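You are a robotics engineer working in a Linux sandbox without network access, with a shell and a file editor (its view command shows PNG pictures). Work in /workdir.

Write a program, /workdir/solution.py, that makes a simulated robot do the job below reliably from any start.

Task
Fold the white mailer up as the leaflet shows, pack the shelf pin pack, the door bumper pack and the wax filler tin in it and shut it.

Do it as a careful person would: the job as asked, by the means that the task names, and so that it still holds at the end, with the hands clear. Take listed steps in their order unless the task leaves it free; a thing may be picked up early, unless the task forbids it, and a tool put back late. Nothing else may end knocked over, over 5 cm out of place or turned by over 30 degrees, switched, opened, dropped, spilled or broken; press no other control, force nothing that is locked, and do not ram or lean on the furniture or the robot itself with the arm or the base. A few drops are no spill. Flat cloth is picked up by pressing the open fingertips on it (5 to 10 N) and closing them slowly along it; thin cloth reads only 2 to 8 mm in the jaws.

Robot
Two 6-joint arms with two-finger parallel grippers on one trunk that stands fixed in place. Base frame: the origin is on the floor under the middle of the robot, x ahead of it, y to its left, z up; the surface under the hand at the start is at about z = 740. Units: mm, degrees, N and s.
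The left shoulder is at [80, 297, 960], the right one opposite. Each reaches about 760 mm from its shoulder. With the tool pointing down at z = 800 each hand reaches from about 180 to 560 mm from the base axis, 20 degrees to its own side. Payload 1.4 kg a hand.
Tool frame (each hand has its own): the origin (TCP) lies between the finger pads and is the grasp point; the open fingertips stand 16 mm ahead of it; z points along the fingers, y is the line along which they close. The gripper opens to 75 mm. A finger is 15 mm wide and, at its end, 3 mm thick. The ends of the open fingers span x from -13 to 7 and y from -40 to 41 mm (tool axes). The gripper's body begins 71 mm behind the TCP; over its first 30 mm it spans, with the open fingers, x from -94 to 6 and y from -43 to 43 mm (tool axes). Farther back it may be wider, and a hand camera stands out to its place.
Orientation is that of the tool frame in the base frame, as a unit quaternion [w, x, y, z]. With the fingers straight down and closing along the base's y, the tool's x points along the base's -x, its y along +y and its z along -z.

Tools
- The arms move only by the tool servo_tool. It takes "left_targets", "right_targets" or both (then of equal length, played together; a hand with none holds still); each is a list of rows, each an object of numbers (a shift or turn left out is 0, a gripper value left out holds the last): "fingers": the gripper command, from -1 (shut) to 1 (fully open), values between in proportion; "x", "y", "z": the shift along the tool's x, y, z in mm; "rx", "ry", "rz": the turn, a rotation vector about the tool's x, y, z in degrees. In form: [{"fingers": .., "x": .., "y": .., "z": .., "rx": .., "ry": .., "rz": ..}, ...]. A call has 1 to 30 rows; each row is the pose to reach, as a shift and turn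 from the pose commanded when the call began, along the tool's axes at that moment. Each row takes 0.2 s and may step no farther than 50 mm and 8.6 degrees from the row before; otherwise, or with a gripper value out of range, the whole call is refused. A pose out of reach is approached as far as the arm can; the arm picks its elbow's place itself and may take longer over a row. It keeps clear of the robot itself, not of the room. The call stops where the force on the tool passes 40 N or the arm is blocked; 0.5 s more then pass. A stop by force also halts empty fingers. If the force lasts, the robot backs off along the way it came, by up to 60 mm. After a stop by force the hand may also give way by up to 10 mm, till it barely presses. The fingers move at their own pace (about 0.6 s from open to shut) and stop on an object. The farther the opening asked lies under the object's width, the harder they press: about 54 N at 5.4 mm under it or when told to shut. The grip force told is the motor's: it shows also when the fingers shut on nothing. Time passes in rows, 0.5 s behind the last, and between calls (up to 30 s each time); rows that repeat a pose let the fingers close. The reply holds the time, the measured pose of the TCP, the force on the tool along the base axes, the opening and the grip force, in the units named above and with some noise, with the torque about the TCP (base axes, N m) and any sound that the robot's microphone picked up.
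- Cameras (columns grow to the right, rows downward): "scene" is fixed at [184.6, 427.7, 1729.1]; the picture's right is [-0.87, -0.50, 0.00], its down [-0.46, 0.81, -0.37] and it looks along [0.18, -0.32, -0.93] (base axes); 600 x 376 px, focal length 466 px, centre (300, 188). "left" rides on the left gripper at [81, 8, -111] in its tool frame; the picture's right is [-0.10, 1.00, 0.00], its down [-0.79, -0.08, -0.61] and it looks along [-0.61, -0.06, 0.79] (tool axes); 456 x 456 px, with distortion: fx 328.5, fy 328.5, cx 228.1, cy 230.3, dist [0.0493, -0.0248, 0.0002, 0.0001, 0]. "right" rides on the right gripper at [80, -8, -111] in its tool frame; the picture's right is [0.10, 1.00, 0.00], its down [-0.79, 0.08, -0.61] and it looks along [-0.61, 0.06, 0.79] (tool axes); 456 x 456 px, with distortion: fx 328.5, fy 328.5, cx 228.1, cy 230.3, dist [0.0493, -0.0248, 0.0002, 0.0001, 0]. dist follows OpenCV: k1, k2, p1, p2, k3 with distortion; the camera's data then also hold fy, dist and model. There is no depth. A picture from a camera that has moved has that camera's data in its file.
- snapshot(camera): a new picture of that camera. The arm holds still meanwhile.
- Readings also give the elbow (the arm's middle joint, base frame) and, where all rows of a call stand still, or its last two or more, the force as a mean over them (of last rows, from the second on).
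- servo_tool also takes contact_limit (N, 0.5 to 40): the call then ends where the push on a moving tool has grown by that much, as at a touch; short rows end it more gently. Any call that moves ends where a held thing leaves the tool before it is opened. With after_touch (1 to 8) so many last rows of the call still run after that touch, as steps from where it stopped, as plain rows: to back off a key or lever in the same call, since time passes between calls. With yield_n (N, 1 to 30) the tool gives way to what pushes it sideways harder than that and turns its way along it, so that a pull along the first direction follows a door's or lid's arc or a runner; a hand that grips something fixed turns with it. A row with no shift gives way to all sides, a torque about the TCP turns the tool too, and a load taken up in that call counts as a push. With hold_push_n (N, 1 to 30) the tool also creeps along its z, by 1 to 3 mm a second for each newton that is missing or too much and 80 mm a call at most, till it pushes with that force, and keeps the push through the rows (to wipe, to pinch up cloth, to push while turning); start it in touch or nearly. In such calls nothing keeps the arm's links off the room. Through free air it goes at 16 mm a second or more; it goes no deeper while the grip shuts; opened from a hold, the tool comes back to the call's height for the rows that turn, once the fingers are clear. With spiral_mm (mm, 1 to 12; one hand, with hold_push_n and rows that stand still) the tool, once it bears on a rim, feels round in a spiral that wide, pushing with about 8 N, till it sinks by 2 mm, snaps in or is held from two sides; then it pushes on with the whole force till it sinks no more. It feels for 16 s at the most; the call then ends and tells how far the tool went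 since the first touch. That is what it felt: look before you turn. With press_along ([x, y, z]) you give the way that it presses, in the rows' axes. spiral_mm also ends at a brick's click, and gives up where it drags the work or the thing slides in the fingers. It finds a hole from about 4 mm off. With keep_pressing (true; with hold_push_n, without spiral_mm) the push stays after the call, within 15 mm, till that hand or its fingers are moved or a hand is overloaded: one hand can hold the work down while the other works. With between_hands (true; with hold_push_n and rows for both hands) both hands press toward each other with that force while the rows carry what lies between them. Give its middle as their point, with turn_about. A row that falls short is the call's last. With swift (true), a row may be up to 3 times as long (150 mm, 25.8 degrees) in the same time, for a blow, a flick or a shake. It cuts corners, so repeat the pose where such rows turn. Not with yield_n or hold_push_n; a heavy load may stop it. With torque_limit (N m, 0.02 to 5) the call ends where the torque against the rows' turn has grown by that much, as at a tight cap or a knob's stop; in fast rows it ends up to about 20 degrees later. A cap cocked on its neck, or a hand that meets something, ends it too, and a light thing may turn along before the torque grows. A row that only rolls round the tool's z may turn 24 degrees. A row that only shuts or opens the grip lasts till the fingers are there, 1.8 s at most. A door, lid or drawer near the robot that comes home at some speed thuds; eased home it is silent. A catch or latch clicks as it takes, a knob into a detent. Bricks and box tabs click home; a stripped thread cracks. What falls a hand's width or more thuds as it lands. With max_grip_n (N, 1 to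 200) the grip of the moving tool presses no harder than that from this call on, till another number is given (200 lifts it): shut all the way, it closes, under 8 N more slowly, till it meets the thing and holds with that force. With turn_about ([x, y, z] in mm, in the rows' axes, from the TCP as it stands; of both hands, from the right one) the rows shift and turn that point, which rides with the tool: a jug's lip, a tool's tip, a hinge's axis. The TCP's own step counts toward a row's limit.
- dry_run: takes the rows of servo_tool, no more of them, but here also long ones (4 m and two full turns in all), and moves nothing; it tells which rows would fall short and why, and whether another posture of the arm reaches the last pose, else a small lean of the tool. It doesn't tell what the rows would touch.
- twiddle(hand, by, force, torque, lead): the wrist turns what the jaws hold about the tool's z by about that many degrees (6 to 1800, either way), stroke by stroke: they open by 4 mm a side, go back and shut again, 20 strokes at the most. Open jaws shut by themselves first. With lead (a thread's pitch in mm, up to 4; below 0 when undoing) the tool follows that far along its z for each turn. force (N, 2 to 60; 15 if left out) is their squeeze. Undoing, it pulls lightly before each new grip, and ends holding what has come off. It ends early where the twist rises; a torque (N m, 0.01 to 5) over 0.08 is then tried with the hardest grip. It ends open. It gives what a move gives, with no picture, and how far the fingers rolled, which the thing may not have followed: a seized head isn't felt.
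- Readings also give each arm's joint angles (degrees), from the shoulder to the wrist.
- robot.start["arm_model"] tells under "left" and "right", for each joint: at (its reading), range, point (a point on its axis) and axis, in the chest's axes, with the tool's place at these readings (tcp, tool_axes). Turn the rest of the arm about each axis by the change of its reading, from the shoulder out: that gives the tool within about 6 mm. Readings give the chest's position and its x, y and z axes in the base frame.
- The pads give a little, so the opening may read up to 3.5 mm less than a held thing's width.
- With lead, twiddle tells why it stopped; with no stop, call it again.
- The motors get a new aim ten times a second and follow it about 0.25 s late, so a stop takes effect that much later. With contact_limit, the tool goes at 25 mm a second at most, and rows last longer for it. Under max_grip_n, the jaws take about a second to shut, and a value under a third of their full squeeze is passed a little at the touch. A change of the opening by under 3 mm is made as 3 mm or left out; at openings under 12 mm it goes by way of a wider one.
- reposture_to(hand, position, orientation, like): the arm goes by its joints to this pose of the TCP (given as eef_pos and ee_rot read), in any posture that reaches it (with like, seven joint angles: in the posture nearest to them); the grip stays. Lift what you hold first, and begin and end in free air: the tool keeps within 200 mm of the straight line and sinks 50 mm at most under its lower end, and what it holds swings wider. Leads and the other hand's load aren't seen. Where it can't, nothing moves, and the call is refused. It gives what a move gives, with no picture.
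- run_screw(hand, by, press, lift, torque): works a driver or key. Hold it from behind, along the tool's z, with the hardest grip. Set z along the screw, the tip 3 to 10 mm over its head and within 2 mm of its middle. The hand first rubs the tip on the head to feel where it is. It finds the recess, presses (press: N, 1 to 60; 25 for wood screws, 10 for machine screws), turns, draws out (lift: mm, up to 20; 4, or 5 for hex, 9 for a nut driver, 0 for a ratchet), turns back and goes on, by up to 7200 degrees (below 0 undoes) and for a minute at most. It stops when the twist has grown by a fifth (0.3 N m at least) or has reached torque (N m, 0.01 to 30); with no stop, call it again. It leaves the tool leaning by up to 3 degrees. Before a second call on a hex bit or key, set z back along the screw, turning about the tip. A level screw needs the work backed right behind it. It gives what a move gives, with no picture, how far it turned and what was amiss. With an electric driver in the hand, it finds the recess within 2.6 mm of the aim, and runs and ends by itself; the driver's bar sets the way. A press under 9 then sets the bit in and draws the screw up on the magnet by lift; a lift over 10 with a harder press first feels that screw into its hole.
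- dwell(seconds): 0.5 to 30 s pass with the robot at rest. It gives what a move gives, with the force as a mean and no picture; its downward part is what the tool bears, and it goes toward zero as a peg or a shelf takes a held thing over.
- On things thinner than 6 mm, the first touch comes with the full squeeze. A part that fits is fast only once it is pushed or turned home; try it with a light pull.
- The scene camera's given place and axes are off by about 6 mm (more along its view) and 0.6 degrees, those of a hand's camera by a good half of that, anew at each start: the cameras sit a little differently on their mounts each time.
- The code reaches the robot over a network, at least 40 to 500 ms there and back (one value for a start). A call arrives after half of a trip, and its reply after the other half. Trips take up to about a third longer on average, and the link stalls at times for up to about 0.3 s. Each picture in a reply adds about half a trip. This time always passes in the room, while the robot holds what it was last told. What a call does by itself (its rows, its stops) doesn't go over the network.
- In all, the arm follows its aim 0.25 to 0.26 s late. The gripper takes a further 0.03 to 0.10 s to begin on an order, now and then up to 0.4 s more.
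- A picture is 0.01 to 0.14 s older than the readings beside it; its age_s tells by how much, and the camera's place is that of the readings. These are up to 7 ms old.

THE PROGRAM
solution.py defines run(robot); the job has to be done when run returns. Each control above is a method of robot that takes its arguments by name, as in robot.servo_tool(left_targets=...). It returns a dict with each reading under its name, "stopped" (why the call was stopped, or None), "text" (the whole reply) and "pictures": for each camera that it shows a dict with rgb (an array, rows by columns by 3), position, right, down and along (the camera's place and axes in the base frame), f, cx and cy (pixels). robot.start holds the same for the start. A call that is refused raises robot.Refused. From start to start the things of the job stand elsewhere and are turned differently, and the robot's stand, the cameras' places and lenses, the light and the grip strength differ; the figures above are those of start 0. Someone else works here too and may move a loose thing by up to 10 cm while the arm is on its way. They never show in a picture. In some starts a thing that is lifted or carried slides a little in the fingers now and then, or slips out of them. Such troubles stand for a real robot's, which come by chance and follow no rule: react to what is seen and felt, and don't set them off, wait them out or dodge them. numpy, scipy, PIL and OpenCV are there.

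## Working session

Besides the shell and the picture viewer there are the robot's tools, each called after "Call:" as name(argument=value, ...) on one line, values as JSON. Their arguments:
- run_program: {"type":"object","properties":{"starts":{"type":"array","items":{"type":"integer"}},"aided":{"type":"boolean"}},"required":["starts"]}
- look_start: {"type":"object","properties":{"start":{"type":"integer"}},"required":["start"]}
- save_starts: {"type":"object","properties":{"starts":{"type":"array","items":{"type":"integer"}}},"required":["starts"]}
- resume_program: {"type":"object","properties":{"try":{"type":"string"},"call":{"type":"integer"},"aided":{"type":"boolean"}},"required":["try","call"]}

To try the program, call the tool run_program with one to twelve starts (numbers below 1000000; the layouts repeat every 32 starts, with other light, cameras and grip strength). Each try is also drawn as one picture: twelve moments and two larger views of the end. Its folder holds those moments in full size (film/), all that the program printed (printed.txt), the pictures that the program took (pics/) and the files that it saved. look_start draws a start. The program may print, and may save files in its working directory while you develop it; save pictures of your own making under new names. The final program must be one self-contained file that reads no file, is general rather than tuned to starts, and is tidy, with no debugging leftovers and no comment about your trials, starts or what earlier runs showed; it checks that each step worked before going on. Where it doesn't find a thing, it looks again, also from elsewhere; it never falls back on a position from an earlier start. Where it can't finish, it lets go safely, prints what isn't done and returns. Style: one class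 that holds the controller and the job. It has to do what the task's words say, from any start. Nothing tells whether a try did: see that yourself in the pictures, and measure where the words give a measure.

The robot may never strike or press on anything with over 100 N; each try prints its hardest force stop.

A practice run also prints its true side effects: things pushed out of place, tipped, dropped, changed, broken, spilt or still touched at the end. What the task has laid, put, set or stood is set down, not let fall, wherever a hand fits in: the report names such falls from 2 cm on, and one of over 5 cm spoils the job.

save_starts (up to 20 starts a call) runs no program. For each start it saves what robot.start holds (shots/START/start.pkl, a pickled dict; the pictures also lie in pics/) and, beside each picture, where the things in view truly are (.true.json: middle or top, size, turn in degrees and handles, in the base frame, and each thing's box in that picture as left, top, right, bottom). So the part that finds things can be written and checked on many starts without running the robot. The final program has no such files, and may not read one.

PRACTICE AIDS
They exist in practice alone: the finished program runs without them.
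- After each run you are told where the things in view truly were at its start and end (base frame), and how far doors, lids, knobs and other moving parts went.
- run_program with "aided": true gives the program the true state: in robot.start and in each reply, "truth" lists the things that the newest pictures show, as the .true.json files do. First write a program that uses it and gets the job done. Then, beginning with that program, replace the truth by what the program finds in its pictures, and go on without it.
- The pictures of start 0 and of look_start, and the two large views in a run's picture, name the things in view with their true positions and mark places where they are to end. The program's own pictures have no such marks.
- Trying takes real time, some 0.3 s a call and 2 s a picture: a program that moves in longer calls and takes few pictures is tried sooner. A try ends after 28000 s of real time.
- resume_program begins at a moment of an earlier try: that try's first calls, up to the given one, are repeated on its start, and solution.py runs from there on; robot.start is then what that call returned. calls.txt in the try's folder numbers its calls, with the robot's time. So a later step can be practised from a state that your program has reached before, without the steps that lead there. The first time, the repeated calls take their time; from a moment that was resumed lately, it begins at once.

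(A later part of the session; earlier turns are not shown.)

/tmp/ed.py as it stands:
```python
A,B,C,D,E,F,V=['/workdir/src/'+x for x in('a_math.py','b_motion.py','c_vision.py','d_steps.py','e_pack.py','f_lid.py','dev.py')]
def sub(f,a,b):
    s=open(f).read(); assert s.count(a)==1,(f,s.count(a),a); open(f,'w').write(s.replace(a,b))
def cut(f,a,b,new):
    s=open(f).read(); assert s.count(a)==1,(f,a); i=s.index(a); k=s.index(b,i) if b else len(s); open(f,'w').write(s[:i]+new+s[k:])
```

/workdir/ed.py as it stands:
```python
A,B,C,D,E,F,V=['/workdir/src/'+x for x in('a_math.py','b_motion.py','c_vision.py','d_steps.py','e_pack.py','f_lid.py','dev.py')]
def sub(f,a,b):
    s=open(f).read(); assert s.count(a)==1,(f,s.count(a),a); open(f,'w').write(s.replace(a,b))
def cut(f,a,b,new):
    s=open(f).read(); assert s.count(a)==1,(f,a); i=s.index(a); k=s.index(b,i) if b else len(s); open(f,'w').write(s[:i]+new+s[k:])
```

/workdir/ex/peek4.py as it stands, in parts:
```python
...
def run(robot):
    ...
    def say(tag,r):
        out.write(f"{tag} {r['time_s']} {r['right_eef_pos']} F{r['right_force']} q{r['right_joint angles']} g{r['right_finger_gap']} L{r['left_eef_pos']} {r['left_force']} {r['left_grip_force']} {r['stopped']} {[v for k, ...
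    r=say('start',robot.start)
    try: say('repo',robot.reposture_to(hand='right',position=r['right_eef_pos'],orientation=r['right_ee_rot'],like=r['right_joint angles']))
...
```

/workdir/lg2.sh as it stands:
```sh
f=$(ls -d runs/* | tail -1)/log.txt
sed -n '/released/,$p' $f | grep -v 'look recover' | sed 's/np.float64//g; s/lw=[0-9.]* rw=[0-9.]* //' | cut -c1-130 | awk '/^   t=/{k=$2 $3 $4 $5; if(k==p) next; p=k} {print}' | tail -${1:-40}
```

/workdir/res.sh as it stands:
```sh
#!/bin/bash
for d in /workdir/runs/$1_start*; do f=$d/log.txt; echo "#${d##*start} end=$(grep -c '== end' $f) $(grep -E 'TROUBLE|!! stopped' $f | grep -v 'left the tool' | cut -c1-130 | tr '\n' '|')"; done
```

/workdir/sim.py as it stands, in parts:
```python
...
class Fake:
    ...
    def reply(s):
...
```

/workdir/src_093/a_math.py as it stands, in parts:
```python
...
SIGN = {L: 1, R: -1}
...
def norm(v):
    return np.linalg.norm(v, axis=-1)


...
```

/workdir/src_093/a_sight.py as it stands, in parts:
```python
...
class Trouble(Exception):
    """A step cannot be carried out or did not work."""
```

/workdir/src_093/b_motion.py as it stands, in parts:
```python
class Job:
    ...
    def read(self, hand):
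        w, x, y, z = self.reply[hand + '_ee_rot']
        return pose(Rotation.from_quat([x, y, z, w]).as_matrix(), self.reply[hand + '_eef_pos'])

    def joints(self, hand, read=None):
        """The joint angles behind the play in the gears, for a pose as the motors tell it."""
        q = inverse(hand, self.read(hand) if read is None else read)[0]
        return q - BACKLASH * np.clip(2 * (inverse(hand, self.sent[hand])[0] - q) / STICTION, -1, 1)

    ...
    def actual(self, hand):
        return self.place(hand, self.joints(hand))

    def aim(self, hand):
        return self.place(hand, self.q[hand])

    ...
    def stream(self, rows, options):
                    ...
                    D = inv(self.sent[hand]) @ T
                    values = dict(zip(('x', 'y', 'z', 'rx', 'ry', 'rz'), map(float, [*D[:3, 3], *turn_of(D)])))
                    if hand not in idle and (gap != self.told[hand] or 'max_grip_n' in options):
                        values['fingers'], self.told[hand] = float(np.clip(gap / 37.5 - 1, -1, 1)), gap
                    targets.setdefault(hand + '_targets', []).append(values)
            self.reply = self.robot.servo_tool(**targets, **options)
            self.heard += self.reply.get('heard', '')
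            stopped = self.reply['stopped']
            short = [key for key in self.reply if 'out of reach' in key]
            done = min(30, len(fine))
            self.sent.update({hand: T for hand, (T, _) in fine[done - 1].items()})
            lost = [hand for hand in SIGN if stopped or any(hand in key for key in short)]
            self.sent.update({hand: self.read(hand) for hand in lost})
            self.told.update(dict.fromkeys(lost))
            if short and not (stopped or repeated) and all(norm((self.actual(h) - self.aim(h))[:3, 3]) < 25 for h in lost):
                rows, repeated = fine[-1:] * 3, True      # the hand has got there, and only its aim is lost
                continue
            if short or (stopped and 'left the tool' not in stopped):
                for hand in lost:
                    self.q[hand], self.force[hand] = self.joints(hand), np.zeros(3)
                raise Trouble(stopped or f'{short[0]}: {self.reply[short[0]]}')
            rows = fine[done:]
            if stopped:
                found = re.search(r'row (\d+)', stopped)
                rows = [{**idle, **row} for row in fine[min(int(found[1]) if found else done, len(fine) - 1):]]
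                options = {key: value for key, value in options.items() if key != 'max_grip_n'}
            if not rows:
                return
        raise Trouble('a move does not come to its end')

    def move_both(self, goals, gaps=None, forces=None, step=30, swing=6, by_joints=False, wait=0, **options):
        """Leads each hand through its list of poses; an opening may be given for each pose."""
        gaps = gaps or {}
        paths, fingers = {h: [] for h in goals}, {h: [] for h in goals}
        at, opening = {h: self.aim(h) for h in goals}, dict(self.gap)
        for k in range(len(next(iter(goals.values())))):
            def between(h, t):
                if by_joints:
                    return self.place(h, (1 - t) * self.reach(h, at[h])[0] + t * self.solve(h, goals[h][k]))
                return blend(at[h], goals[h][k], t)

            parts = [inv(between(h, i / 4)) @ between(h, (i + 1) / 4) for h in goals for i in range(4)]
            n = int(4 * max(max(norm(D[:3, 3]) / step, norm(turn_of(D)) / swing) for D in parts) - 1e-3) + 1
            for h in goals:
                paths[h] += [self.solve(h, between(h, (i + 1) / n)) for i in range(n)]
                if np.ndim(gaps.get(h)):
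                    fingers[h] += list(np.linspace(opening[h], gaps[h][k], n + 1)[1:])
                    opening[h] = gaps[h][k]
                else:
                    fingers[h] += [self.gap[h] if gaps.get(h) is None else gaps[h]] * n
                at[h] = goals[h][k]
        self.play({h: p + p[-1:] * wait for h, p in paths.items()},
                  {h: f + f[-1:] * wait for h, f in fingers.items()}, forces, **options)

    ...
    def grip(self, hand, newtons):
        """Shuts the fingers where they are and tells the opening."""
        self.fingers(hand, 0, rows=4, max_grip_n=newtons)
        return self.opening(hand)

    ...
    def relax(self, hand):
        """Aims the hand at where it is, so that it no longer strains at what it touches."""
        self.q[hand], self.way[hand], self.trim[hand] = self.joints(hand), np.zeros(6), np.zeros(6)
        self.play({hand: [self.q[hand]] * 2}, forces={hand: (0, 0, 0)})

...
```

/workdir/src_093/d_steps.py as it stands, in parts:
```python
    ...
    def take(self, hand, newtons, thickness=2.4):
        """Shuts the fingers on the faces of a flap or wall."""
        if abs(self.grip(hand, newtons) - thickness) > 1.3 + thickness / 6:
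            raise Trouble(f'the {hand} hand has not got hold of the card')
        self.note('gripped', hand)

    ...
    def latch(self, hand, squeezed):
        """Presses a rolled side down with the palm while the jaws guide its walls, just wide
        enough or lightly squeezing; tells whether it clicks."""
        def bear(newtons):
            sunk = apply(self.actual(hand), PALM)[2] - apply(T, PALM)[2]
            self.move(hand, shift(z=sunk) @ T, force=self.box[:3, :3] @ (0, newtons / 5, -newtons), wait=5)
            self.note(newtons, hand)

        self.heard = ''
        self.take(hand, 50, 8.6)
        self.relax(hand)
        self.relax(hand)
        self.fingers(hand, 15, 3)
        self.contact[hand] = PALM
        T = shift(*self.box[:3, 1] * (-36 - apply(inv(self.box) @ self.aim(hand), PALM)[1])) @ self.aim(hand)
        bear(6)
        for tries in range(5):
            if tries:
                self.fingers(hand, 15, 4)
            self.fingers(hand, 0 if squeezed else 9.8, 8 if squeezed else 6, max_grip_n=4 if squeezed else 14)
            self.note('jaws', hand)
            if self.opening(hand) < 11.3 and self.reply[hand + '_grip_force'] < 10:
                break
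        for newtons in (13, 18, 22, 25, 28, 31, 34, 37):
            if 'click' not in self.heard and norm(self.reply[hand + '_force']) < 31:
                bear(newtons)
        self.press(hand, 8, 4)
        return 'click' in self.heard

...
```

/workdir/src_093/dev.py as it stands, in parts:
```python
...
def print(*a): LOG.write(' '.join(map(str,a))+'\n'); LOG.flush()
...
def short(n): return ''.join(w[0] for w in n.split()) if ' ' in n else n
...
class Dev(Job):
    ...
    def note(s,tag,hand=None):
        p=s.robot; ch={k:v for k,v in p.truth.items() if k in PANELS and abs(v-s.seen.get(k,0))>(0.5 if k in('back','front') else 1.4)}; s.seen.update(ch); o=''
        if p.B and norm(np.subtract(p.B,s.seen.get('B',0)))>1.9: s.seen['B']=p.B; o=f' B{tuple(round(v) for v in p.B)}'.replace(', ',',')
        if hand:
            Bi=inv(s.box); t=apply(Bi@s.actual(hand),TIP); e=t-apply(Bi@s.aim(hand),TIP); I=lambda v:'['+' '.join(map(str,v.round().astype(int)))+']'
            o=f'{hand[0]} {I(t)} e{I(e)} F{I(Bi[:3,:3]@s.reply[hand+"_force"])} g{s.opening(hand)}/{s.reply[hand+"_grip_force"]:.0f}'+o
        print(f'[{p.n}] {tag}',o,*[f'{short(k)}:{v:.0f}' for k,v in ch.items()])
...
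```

Call:
resume_program(try="093_start249", call=401, aided=false)

```text
start 249: the program ran to its end; ended at 828 s after 5 calls; force stops 0; side effects: wj mailer right side is still touched; wj mailer right inner is still touched; wj mailer left side is still touched; wj mailer left inner is still touched; wj mailer left roll is still touched; picture: runs/096_start249/film.png
truly, at the start (base frame, mm): white mailer middle [471.0, 123.0, 741.0], turned -71.0 degrees; shelf pin pack middle [579.0, -210.0, 749.0], turned -154.0 degrees; white mailer inside top [475.0, 125.0, 743.0], turned -71.0 degrees; door bumper pack middle [691.0, -38.0, 748.0], turned 128.0 degrees; wax filler tin middle [398.0, -149.0, 749.0], turned -76.0 degrees; white mailer left front ear middle [346.0, 205.0, 741.0], turned to -0.0 degrees (shut 90.0, open 0.0); white mailer front wall middle [383.0, 93.0, 741.0], turned to 0.0 degrees (shut 90.0, open 0.0); white mailer left outer wall middle [431.0, 243.0, 741.0], turned to 0.0 degrees (shut 90.0, open 0.0); white mailer left wall top middle [419.0, 277.0, 741.0], turned to 0.0 degrees (shut 90.0, open 0.0); white mailer left inner wall middle [408.0, 310.0, 741.0], turned to 0.0 degrees (shut 90.0, open 0.0); white mailer left back ear middle [521.0, 264.0, 741.0], turned to 0.0 degrees (shut 90.0, open 0.0); white mailer right front ear middle [421.0, -18.0, 741.0], turned to -0.0 degrees (shut 90.0, open 0.0); white mailer back wall middle [561.0, 154.0, 741.0], turned to -0.0 degrees (shut 90.0, open 0.0); white mailer right outer wall middle [512.0, 4.0, 741.0], turned to 0.0 degrees (shut 90.0, open 0.0); white mailer right wall top middle [523.0, -30.0, 741.0], turned to 0.0 degrees (shut 90.0, open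 0.0); white mailer right back ear middle [597.0, 42.0, 741.0], turned to 0.0 degrees (shut 90.0, open 0.0)
truly, at the end (base frame, mm): white mailer middle [400.0, 115.0, 742.0], turned -91.0 degrees; shelf pin pack middle [579.0, -210.0, 749.0], turned -154.0 degrees; door bumper pack middle [493.0, -179.0, 748.0], turned 128.0 degrees; wax filler tin middle [398.0, -149.0, 749.0], turned -76.0 degrees; white mailer right inner wall middle [399.0, 32.0, 779.0], turned to 120.4 degrees (shut 90.0, open 0.0); white mailer right outer wall middle [399.0, 22.0, 774.0], turned to 90.1 degrees (shut 90.0, open 0.0); white mailer left outer wall middle [401.0, 209.0, 774.0], turned to 90.1 degrees (shut 90.0, open 0.0); white mailer left inner wall middle [401.0, 202.0, 776.0], turned to 99.7 degrees (shut 90.0, open 0.0); white mailer right wall top middle [399.0, 25.0, 809.0], turned to 51.0 degrees (shut 90.0, open 0.0); white mailer left wall top middle [401.0, 205.0, 807.0], turned to 80.6 degrees (shut 90.0, open 0.0); white mailer right front ear middle [365.0, 26.0, 773.0], turned to 89.7 degrees (shut 90.0, open 0.0); white mailer left front ear middle [367.0, 206.0, 773.0], turned to 89.6 degrees (shut 90.0, open 0.0); white mailer back wall middle [463.0, 115.0, 774.0], turned to 87.6 degrees (shut 90.0, open 0.0); white mailer right lid wing middle [466.0, 8.0, 867.0], turned to -0.5 degrees (shut 90.0, open 0.0); white mailer left lid wing middle [468.0, 221.0, 867.0], turned to 0.7 degrees (shut 90.0, open 0.0); white mailer front wall middle [338.0, 116.0, 774.0], turned to 89.9 degrees (shut 90.0, open 0.0)
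truly, parts that move: white mailer left front ear turns from 90 (shut) to 0 (open) degrees: -0 at the start, -0 to 89.6 on the way, 89.6 at the end; white mailer front wall turns from 90 (shut) to 0 (open) degrees: 0 at the start, 0 to 89.9 on the way, 89.9 at the end; white mailer left outer wall turns from 90 (shut) to 0 (open) degrees: 0 at the start, 0 to 90.1 on the way, 90.1 at the end; white mailer left wall top turns from 90 (shut) to 0 (open) degrees: 0 at the start, 0 to 80.6 on the way, 80.6 at the end; white mailer left inner wall turns from 90 (shut) to 0 (open) degrees: 0 at the start, 0 to 99.8 on the way, 99.7 at the end; white mailer left back ear turns from 90 (shut) to 0 (open) degrees: 0 at the start, 0 to 0 on the way, 0 at the end; white mailer right front ear turns from 90 (shut) to 0 (open) degrees: -0 at the start, -0 to 89.9 on the way, 89.7 at the end; white mailer back wall turns from 90 (shut) to 0 (open) degrees: -0 at the start, -0 to 87.6 on the way, 87.6 at the end
```

```bash
cd /workdir && cut -c1-330 $(ls -d runs/* | tail -1)/log.txt
```

```text
start 820.5 [408.9, 41.9, 786.1] F[-0.3, 0.3, -0.2] q[52.9, 40.5, 0.0, 106.4, -3.5, 124.6, 39.4] g15.5 L[420.8, 208.8, 763.5] [-2.5, 0.1, 16.3] 30.2 None ["row 1 (row 1: the arm can't take that pose from this posture; short by 0.0 mm and 5.0 degrees)"]
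repo 821.5 [409.2, 42.3, 786.5] F[-0.5, 0.8, 0.4] q[52.9, 40.4, 0.0, 106.4, -3.6, 124.6, 39.4] g15.5 L[420.8, 208.8, 763.5] [-2.1, 0.7, 15.8] 30.8 None []
up1 823.1 [409.2, 42.4, 786.5] F[0.1, 0.7, 1.3] q[52.9, 40.4, 0.0, 106.4, -3.6, 124.6, 39.4] g15.5 L[420.8, 208.8, 763.5] [-1.6, 0.6, 15.3] 30.3 None []
up-20 824.7 [410.6, 42.9, 785.4] F[-2.7, -1.7, 6.9] q[52.8, 40.8, 0.0, 106.5, -4.4, 124.9, 39.4] g15.0 L[420.9, 209.1, 763.5] [-1.2, 1.0, 15.2] 29.9 None []
up20 826.3 [410.8, 43.0, 786.8] F[-0.2, -0.4, -0.4] q[52.8, 40.6, 0.0, 106.4, -4.2, 124.9, 39.3] g15.0 L[420.9, 209.0, 763.5] [-2.5, 0.3, 16.5] 30.4 None []
up20 827.9 [408.0, 42.0, 798.3] F[0.3, 0.8, -1.0] q[52.8, 38.6, 0.0, 106.0, -0.9, 124.1, 39.4] g14.9 L[420.9, 208.6, 763.6] [-1.2, -0.2, 14.9] 30.5 None []
```

```bash
cd /workdir
python3 - <<'E'
from ed import *
cut(B,"            short = [key for key in self.reply if 'out of reach' in key]\n","            rows = fine[done:]\n","""            short = [hand for hand in SIGN if any(hand in key and 'out of reach' in key for key in self.reply)]
            done = min(30, len(fine))
            self.sent.update({hand: T for hand, (T, _) in fine[done - 1].items()})
            lost = list(SIGN) if stopped else short
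            self.sent.update({hand: self.read(hand) for hand in lost})
            self.told.update(dict.fromkeys(lost))
            for hand in short:
                self.anchor(hand)
            if short and not (stopped or repeated) and all(norm((self.actual(h) - self.aim(h))[:3, 3]) < 25 for h in lost):
                rows, repeated = fine[-1:] * 3, True      # the hand has got there, and only its aim is lost
                continue
            if short or (stopped and 'left the tool' not in stopped):
                for hand in lost:
                    self.q[hand], self.force[hand] = self.joints(hand), np.zeros(3)
                raise Trouble(stopped or f'the {short[0]} arm cannot take a pose')
""")
sub(B,"    def move_both(",'''    def anchor(self, hand):
        """Sets the robot's aim to where the hand is, as there is no telling it after a row that fell short."""
        with suppress(self.robot.Refused):
            self.reply = self.robot.reposture_to(hand=hand, position=self.reply[hand + '_eef_pos'],
                                                 orientation=self.reply[hand + '_ee_rot'],
                                                 like=self.reply[hand + '_joint angles'])

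    def move_both(''')
sub(D,"        self.take(hand, 50, 8.6)\n        self.relax(hand)\n","        if not 6 < self.grip(hand, 50) < 15:\n            raise Trouble(f'the {hand} side is not between the fingers')\n        self.note('clamped', hand)\n        self.relax(hand)\n")
sub(V,"            return r\n        return call","            for key in r:\n                if 'out of reach' in key: print(f'  [{s.n}] !! SHORT',key[:5],r[key][:110])\n            return r\n        return call")
E
grep -n "take(" src/*.py | grep -v def | cut -c1-100; sed -i "s/TROUBLE|!! stopped/TROUBLE|!! stopped|!! SHORT/" res.sh; sed -n '/== lid/,$p' runs/093_start245/log.txt | sed 's/np.float64//g' | grep -v 'look recover' | cut -c1-140
```

```text
src/d_steps.py:177:        self.take(hand, 35)
src/d_steps.py:212:        self.take(hand, 32)
src/d_steps.py:252:            self.take(hand, 50)
src/d_steps.py:279:        self.take(hand, 30)
src/d_steps.py:375:        self.take(hand, 40, 8.6)
src/d_steps.py:457:            self.take(R, 50)
src/f_lid.py:66:        self.take(L, 35)
== lid [599] t=1126
[606] (10, 51, (-25.802136033043336), 14) l [1 30 219] e[1 2 10] F[1 2 0] g45.2/0 lid:6 tuck:49
[607] (12, 72, -12, 15) l [2 20 200] e[2 -3 6] F[1 2 1] g55.9/0 lid:9 tuck:66
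[608] (12, 90, 0, 15) l [1 19 190] e[1 -5 8] F[0 1 3] g59.2/0 tuck:78
[609] (13, 105, 11, 12) l [1 19 176] e[1 -5 6] F[-1 -1 3] g53.0/0 tuck:94
[610] (15, 120, 23, 6) l [1 23 172] e[1 -1 12] F[0 -2 3] g40.5/1 tuck:100
[611] (18, 135, 35) l [2 25 167] e[2 3 18] F[-2 -3 5] g29.8/3 lid:11 tuck:106
[612] (18, 140, 36) l [1 26 166] e[1 2 18] F[-2 -2 6] g27.0/2 tuck:111
[613] (36, 132, 36) l [3 -2 146] e[3 0 14] F[0 2 4] g31.3/3 lid:29 tuck:113
[616] (62, 128, 36) l [4 -32 104] e[4 -7 6] F[1 2 2] g32.1/1 B(377,33,-95,0) front:90 lid:61 tuck:103
[617] (74, 112, 36) l [-2 -45 75] e[-2 -10 -4] F[0 1 2] g42.0/1 B(379,34,-95,0) lid:76 tuck:77
[619] closed in l [-2 -38 76] e[-8 -15 -11] F[-1 -2 1] g41.8/0 B(386,32,-95,0)
[620] released l [0 -38 91] e[-6 -2 0] F[-1 -1 2] g58.1/0 lid:70 tuck:65
[621] down l [1 -43 75] e[-5 -4 -1] F[0 0 3] g58.1/0 lid:83
[624] pressed l [-2 -45 67] e[-8 -6 -9] F[0 0 11] g58.1/0 front:91 lid:87 tuck:46
[628] look shut_lid 0.41 lid=91(+36~0) tuck=88(+36~0) rt=80(-5~0) ri=100(+6~0)  lid:55 tuck:52
  [628] TROUBLE the lid does not stay shut @ shut_lid:1879 step_lid:1884
[631] then l [3 -52 153] e[-1 2 7] F[1 -1 -1] g58.1/0
[631] then r [137 -43 98] e[2 -1 -1] F[1 1 -1] g0.0/6
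[669] look pin 0.76 e[1.2 2.  0. ] rt=80(-5~0) ri=100(+6~0) lw=93(+3~2) 
[674] pinned r [83 -60 66] e[0 -6 -3] F[0 -1 9] g0.0/33
[678] look open_lid 0.86 e[-1.5  2.9  0.4] rt=80(-5~0) ri=100(+6~0) lw=93(+3~2)  front:91
[679] opened l [16 93 204] e[3 -6 -6] F[-1 -6 -1] g75.0/0 B(400,19,-103,0) back:88 lid:-9 tuck:61
[683] look open_lid 0.35 e[-9.1  3.4  6.4] lid=14(-3~12) tuck=54(-4~16) rt=80(-5~0) ri=100(+6~0) lw=93(+3~2)  back:90 lid:17 tuck:59
[686] look open_lid 0.62 lid=17(-1~2) tuck=61(+2~2) rt=80(-5~0) ri=100(+6~0) lw=93(+3~2) 
[693] (10, (69.06075385511949), (-14.652490692722104), 14) l [2 -1 193] e[2 2 7] F[0 1 1] g53.9/0 lid:22 tuck:61
[694] (12, 72, -12, 15) l [1 -10 181] e[1 -4 -1] F[0 3 0] g53.9/0 lid:27 tuck:67
[695] (12, 90, 0, 15) l [0 -11 163] e[0 -10 -7] F[0 0 2] g57.0/0 lid:29 tuck:84
[696] (13, 105, 11, 12) l [0 -11 153] e[0 -12 -6] F[1 -1 2] g54.1/0 lid:31 tuck:94
[697] (15, 120, 23, 6) l [0 -9 143] e[0 -12 -5] F[-1 -4 1] g40.3/1 lid:33 tuck:106
[698] (18, 135, 35) l [1 -3 144] e[1 -7 6] F[-1 -4 4] g28.7/4 tuck:115
  [699] !! stopped in row 2 (left hand): the held thing left the tool; the comman 
[700] (18, 140, 36) l [0 -1 144] e[0 -7 7] F[0 -3 4] g26.4/3 tuck:119
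[701] (36, 132, 36) l [0 -12 135] e[0 -8 4] F[-1 -5 3] g29.8/3 lid:42 tuck:113
[704] (62, 128, 36) l [0 -31 97] e[0 -5 -1] F[0 1 2] g31.8/3 B(406,18,-103,0) lid:64 tuck:110
[705] (74, 112, 36) l [-2 -36 79] e[-2 0 1] F[1 2 4] g42.3/0 front:90 lid:72 tuck:103
[707] closed in l [-1 -36 77] e[-4 -3 -2] F[-2 -1 2] g42.2/0 lid:74
[708] released l [-5 -43 83] e[-8 4 -1] F[-1 -1 1] g56.4/0
[709] down l [-4 -47 69] e[-7 3 1] F[-1 -1 4] g56.3/0 lid:87 tuck:92
[712] pressed l [-7 -48 60] e[-10 1 -8] F[0 -1 12] g56.3/0 lid:91 tuck:88
[716] look shut_lid 0.65 e[ 4.7 11.2 -0. ] rt=80(-5~0) ri=100(+6~0) lw=93(+3~2) 
[722] look step_lid 0.77 e[-1.3  2.9 -0.2] lid=93(+2~2) rt=80(-5~0) ri=100(+6~0) lw=93(+3~2)  back:91
== end [724] t=1368
```

```bash
cd /workdir && wc -l src/*.py && ls
```

```text
   215 src/a_math.py
   139 src/a_sight.py
   291 src/b_motion.py
   379 src/c_vision.py
   488 src/d_steps.py
    97 src/dev.py
   204 src/e_pack.py
   285 src/f_lid.py
  2098 total
__pycache__
b.sh
chk.py
ctl.py
dry.pkl
e1.py
ed.py
edge.pkl
endpic.py
ex
final_057.py
final_069.py
geo.py
hit.pkl
k.pkl
kin.py
last.sh
lay.py
lg.sh
lg2.sh
lib.py
log.py
log.txt
lookstat.py
lx.sh
mk.py
mk.sh
montage.py
moved.py
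off.py
pics
pk.py
reg.py
res.sh
rp.py
rs.py
runs
shots
shw.py
sim.py
simall.sh
solution.py
spots.sh
src
src_049
src_050
src_051
src_052
src_053
src_054
src_055
src_056
src_057
src_058
src_063
src_067
src_069
src_093
st.py
start0
sumlog.py
t1.py
t10.py
t11.py
t12.py
t13.py
t14.py
t15.py
t16.py
t17.py
t18.py
t19.py
t2.py
t20.py
t21.py
t22.py
t3.py
t4.py
t5.py
t50.py
t51.py
t52.py
t53.py
t54.py
t55.py
t56.py
t57.py
t58.py
t59.py
t6.py
t60.py
t61.py
t62.py
t63.py
t64.py
t65.py
t66.py
t7.py
t70.py
t71.py
t72.py
t73.py
t74.py
t75.py
t76.py
t77.py
t78.py
t79.py
t8.py
t80.py
t81.py
t82.py
t83.py
t84.py
t85.py
t9.py
tail.py
v
vis0.py
```

```bash
cd /workdir && cat src/f_lid.py
```

```text
    # ---------------------------------------------------------------- shutting

    def pin(self, hand, x=80, y=-34):
        """Holds the box down with shut fingers laid on the front end of a side wall."""
        def at(rise=0.0):
            side = 90 + 105 * SIGN[hand]
            return self.box @ shift(-x * SIGN[hand], y, 69 + rise) @ tool(side + 110 * SIGN[hand], 57, side)

        if norm(self.force[hand]):
            return
        self.approach(hand, lambda: at(14), 0, max_grip_n=20)
        self.move(hand, at(10))
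        self.settle(hand)
        self.move(hand, at(), step=5)
        self.press(hand, 9)
        self.note('pinned', hand)

    def fold_wing(self, hand):
        name = hand + ' wing'

        def at(a, back=0.0):
            H = self.hinge(name)
            up = np.sign(H[2, 1])
            return H @ ry(-a) @ shift(36, up * 82) @ rx(-90 * up) @ tool(0, 38) @ shift(z=-back)

        self.approach(hand, lambda: at(self.angle[name], 45), 40, 185, name)
        self.twist(hand, name, at)
        if self.angle['tuck'] > 20:                     # the hand has bent it back
            self.bent('tuck', 16)
        self.look(hand)

    def step_wings(self):
        for hand, other in ((R, L), (L, R)):
            if self.angle[hand + ' wing'] >= 82:
                continue
            self.park(other)
            self.take_wall(hand)
            x, y, yaw = {L: (378, 30, -95), R: (372, -12, -81)}[hand]
            self.carry([hand], [(max(x, self.near + 42), y, yaw)])
            self.let_go(hand, 30, 40)
            self.move(hand, shift(0, 60 * SIGN[hand], 20) @ self.aim(hand))
            self.look(hand, doubt=8)
            self.pin(other)
            for _ in range(3):
                if self.angle[hand + ' wing'] < 82:
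                    self.fold_wing(hand)
            if self.angle[hand + ' wing'] < 82:
                raise Trouble(f'the {hand} wing does not stay in')
            self.fix(hand + ' wing', self.angle[hand + ' wing'])
            if hand == R:
                self.park(R, L)

    def step_tuck(self):
        def at(lid, a, back=0.0, along=0):
            H = self.hinge('tuck', {**self.angle, 'lid': lid})
            return self.across(H, (38 + back) * cos(a), (38 + back) * sin(a), a - 90, along, 40)

        self.step_wings()
        if self.angle['tuck'] > 35:
            return
        self.pin(R)
        self.approach(L, lambda: at(self.angle['lid'], self.angle['tuck'], 14, -100), 50, height=215)
        lid, start = self.angle['lid'], self.angle['tuck']
        self.move(L, at(lid, start), step=14)
        self.take(L, 35)
        self.move(L, [at(*stage) for stage in np.linspace((lid, start), (-14, 90), 16)[1:]], wait=1)
        self.note('over', L)
        self.dwell(7)
        self.move(L, [at(*stage) for stage in np.linspace((-14, 90), (3, 47), 7)[1:]])
        self.fingers(L, 30)
        self.move(L, at(3, 47, 28))
        self.bent('lid', 3, 4)
        self.bent('tuck', 43, 8)
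        self.look(L, R)
        self.move(L, shift(-20, 0, 25) @ self.aim(L))
        if self.angle['tuck'] <= 35:
            raise Trouble('the tuck takes no crease')

    def jaws(self, lid, bend, depth, slack=0.0):
        """Tool pose and opening with one fingertip on the tuck and the other behind the lid,
        `depth` under their crease."""
        near, far = apply(ry(-bend), (34 + slack / 2, 0, -1.5))[::2], np.array([-depth, -1.5 - slack])
        H = self.hinge('tuck', {**self.angle, 'lid': lid})
        return self.across(H, *near, heading(far - near), 0, 32, norm(far - near) / 2), norm(far - near)

    def thumb(self, lid, tilt=0, gap=58):
        """Tool pose with one fingertip on the lid and the other free before it."""
        H = self.hinge('tuck', {**self.angle, 'lid': lid})
        return self.across(H, -36, -1.5, tilt - lid - 90, 0, 32, -gap / 2)

    def open_lid(self):
        """Bends a half shut lid back up, with one finger before the edge of the tuck."""
        def at(lid, before=0):
            H = self.hinge('tuck', {**self.angle, 'lid': lid})
            edge, tilt = apply(ry(-self.angle['tuck']), (57, 0, 0))[::2], np.interp(lid, (0, 50), (8, 30))
            return self.across(H, *edge, tilt - lid - 90, 0, 32, 37.5 - before) @ shift(z=26)

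        self.pin(R, 83, -54)                            # clear of the wing
        self.approach(L, lambda: at(self.angle['lid'], 14) @ shift(z=-50), 75, 215)
        start = self.angle['lid']
        self.bent('lid', 14)
        self.move(L, [at(start, 14)] + [at(lid) for lid in np.linspace(start, -16, 8)], step=12, swing=4)
        self.note('opened', L)
        self.dwell(8)
        self.move(L, [at(lid) for lid in np.linspace(-6, 28, 4)] + [at(28, 8) @ shift(z=-55)], step=14)
        self.doubt['tuck'] = 16
        with suppress(Trouble):
            self.measure(L, 'lid', 'tuck')

    def lower_lid(self):
        """Clamps the tuck under the lid between the fingers and leads it down behind the front wall."""
        def follow(down, *stages):
            poses, gaps = zip(*(self.jaws(max(angle, min(angle + lid - 3, 38)), *rest) for angle, *rest in stages))
            self.bent('lid', max(lid, 0.6 * stages[-1][0] - 8))       # where they spring to if let go
            self.bent('tuck', max(bend, 0.6 * stages[-1][1] - 16))
            self.move(L, list(poses), gap=list(gaps), force=(0, 0, -down), step=5, swing=3, wait=1)
            self.note(f'{stages[-1]}', L)
            if norm((self.actual(L) - self.aim(L))[:3, 3]) > 28:
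                raise Trouble('the lid does not follow the hand')

        self.pin(R)
        lid, bend = self.angle['lid'], self.angle['tuck']
        first = (bend, -41 * cos(bend), 14)
        T, gap = self.jaws(lid, *first)
        self.travel({L: shift(-50, 0, 48) @ T}, {L: gap}, 215, max_grip_n=40)
        self.settle(L)
        self.move(L, [shift(-16, 0, 43) @ T, shift(z=14) @ T], step=14)
        self.settle(L)
        closing = [(12, 72, -12, 15), (12, 90, 0, 15), (13, 105, 11, 12), (15, 120, 23, 6), (18, 135, 35), (18, 140, 36)]
        follow(0, (2, *first), (10, bend + 8, -41 * cos(bend + 8), 14))
        for stage in closing:
            if stage[1] > min(bend + 8, 130):
                follow(2, stage)
        follow(2, (26, 136, 36), (36, 132, 36))
        self.travel({R: shift(0, -60, 30) @ self.aim(R)}, height=85)
        follow(3, (50, 130, 36), (62, 128, 36))
        follow(3, (68, 124, 36), (74, 112, 36))
        T = self.aim(L)
        self.close_in({L: T}, (6, 6, 12))
        self.note('closed in', L)
        lead = self.aim(L) @ inv(T)
        self.bent('lid', 50)
        self.bent('tuck', 76)
        self.move(L, [lead @ self.thumb(75, 25, 48), lead @ self.thumb(76, 10)], gap=[48, 58], step=4, swing=3, wait=1)
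        self.note('released', L)
        self.move(L, [lead @ self.thumb(82), lead @ self.thumb(90)], step=4, swing=3, wait=1)

    def shut_lid(self):
        """Brings the lid down, presses it home and sees that it does not spring open."""
        if self.angle['lid'] < (62 if self.doubt['lid'] <= 4 else 45):
            if self.angle['lid'] > 16:
                self.open_lid()
            self.step_tuck()
            self.lower_lid()
        else:
            self.approach(L, lambda: shift(z=25) @ self.thumb(self.angle['lid']), 58, 170)
            self.move(L, [self.thumb(a) for a in np.linspace(self.angle['lid'], 90, 5)], step=4, swing=3, wait=1)
        self.note('down', L)
        self.press(L, 7, 5)
        self.press(L, 15, 6)
        self.dwell(10)
        self.note('pressed', L)
        height = apply(self.actual(L), TIP)[2] - TABLE
        self.press(L, 3)
        self.move(L, shift(z=70) @ self.aim(L), force=(0, 0, 0), step=8)
        self.fix('lid', 91)
        self.fix('tuck', 88)
        with suppress(Trouble):
            if 55 < height < 72 and self.look(L, doubt=8) > 0.52:
                return self.park(L)
        self.bent('lid', 52)
        self.bent('tuck', 58)
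        raise Trouble('the lid does not stay shut')

    def step_lid(self):
        """Shuts the lid and looks from the side whether it has stayed all the way down."""
        for _ in range(3):
            self.shut_lid()
            self.bent('lid', 89, 8)
            if self.face(R, apply(self.box, (0, 0, 50)), 150, 0, 45, 40):
                self.look(R)
            self.park(R)
            if self.angle['lid'] > 87.5:
                return
        raise Trouble('the lid stands ajar')

    # ---------------------------------------------------------------- the job

    def free(self, hand):
        """Lets go of the mailer and lifts the hand out over it."""
        tip = apply(inv(self.box) @ self.aim(hand), TIP)
        with suppress(Trouble):
            self.let_go(hand, 75 if self.opening(hand) > 16 else self.opening(hand) + 22)
        for height in (120, 180, 235) if norm(tip[:2]) < 130 else (120,):
            with suppress(Trouble):
                self.move(hand, self.raised(self.aim(hand), height), step=15)

    def withdraw(self):
        """Sets down or lets go of what the hands hold and takes them aside."""
        self.told = dict.fromkeys(SIGN)
        for hand in SIGN:
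            with suppress(Trouble):
                self.relax(hand)
        if self.load and self.gap[R] == 0 and self.holds(self.load[0]):
            with suppress(Trouble):
                self.move(R, [self.raised(self.aim(R), 100), self.gate()], by_joints=True, step=24)
                self.put(*self.load, 55)
        self.load = None
        for hand in sorted(SIGN, key=self.opening, reverse=True):       # the one that holds the mailer down goes last
            if not self.parked(hand):
                self.free(hand)
                self.park(hand, height=0)

    def recover(self):
        """Finds out anew how the mailer and the things lie."""
        self.withdraw()
        if self.left:
            loose = [name for name in PANELS if name in self.doubt or ('wing' in name and self.angle[name])]
            shots, fits = [self.shoot('scene')], [(0, self.box, self.angle)]
            for lid in (0, 25, 50, 91) if self.angle['lid'] > 10 else [self.angle['lid']]:
                self.box, self.angle, self.doubt = fits[0][1], {**fits[0][2], 'lid': lid}, dict.fromkeys(loose, 20)
                with suppress(Trouble):
                    fits.append((self.study(shots, 16), self.box, self.angle))
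            _, self.box, self.angle = max(fits, key=lambda fit: fit[0])
            self.doubt = dict.fromkeys(loose, 20)       # one view alone may fit two angles
            hand = L if self.box[1, 3] > 0 else R
            self.face(hand, apply(self.box, (0, 0, 30)), 190)
            self.look(hand, doubt=12)
            with suppress(Trouble):
                self.measure(hand, *loose)
            self.withdraw()

    def attempt(self, step, mend):
        """Carries out a step; if it meets with trouble, mends matters and does it again."""
        for tries in range(1, 5):
            try:
                if tries > 1:
                    mend()
                return step()
            except (Trouble, self.robot.Refused) as trouble:
                self.troubled(trouble)
                if tries == 4:
                    raise

    def persist(self, hand, step, *flaps):
        """Attempts a step with one hand while the other goes on holding the mailer down."""
        def anew():
            self.press(L if hand == R else R, 10)
            self.free(hand)
            self.doubt.update(dict.fromkeys(flaps, 20))
            with suppress(Trouble):
                self.measure(hand, *flaps)

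        self.attempt(step, anew)

    def run(self):
        """Takes the steps in their order. If one fails for good, lets go and tells what is not done."""
        steps = [(self.step_calibrate, 'find the blank and the things'),
                 (self.step_clear, 'make room'),
                 (self.step_turn, 'turn the blank'),
                 (self.step_front, 'raise the front wall'),
                 (self.step_carry, 'bring the blank before both hands'),
                 (self.step_front_ears, 'fold the front ears in'),
                 (self.step_crease_sides, 'crease the sides'),
                 (self.step_back_ears, 'fold the back ears in'),
                 (self.step_left_side, 'raise the back wall and lock the left side'),
                 (self.step_right_side, 'lock the right side'),
                 (self.step_pack, 'pack the things'),
                 (self.step_wings, "fold the lid's wings in"),
                 (self.step_tuck, 'crease the tuck'),
                 (self.step_lid, 'shut the lid')]
        for k, (step, _) in enumerate(steps):
            try:
                self.attempt(step, self.recover)
            except (Trouble, self.robot.Refused) as trouble:
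                with suppress(Trouble, self.robot.Refused):
                    self.withdraw()
                print(f'Gave up: {trouble}. Not done: {", ".join(words for _, words in steps[k:])}.')
                return
        print('The mailer is folded, packed and shut.')


def run(robot):
    Job(robot).run()
```

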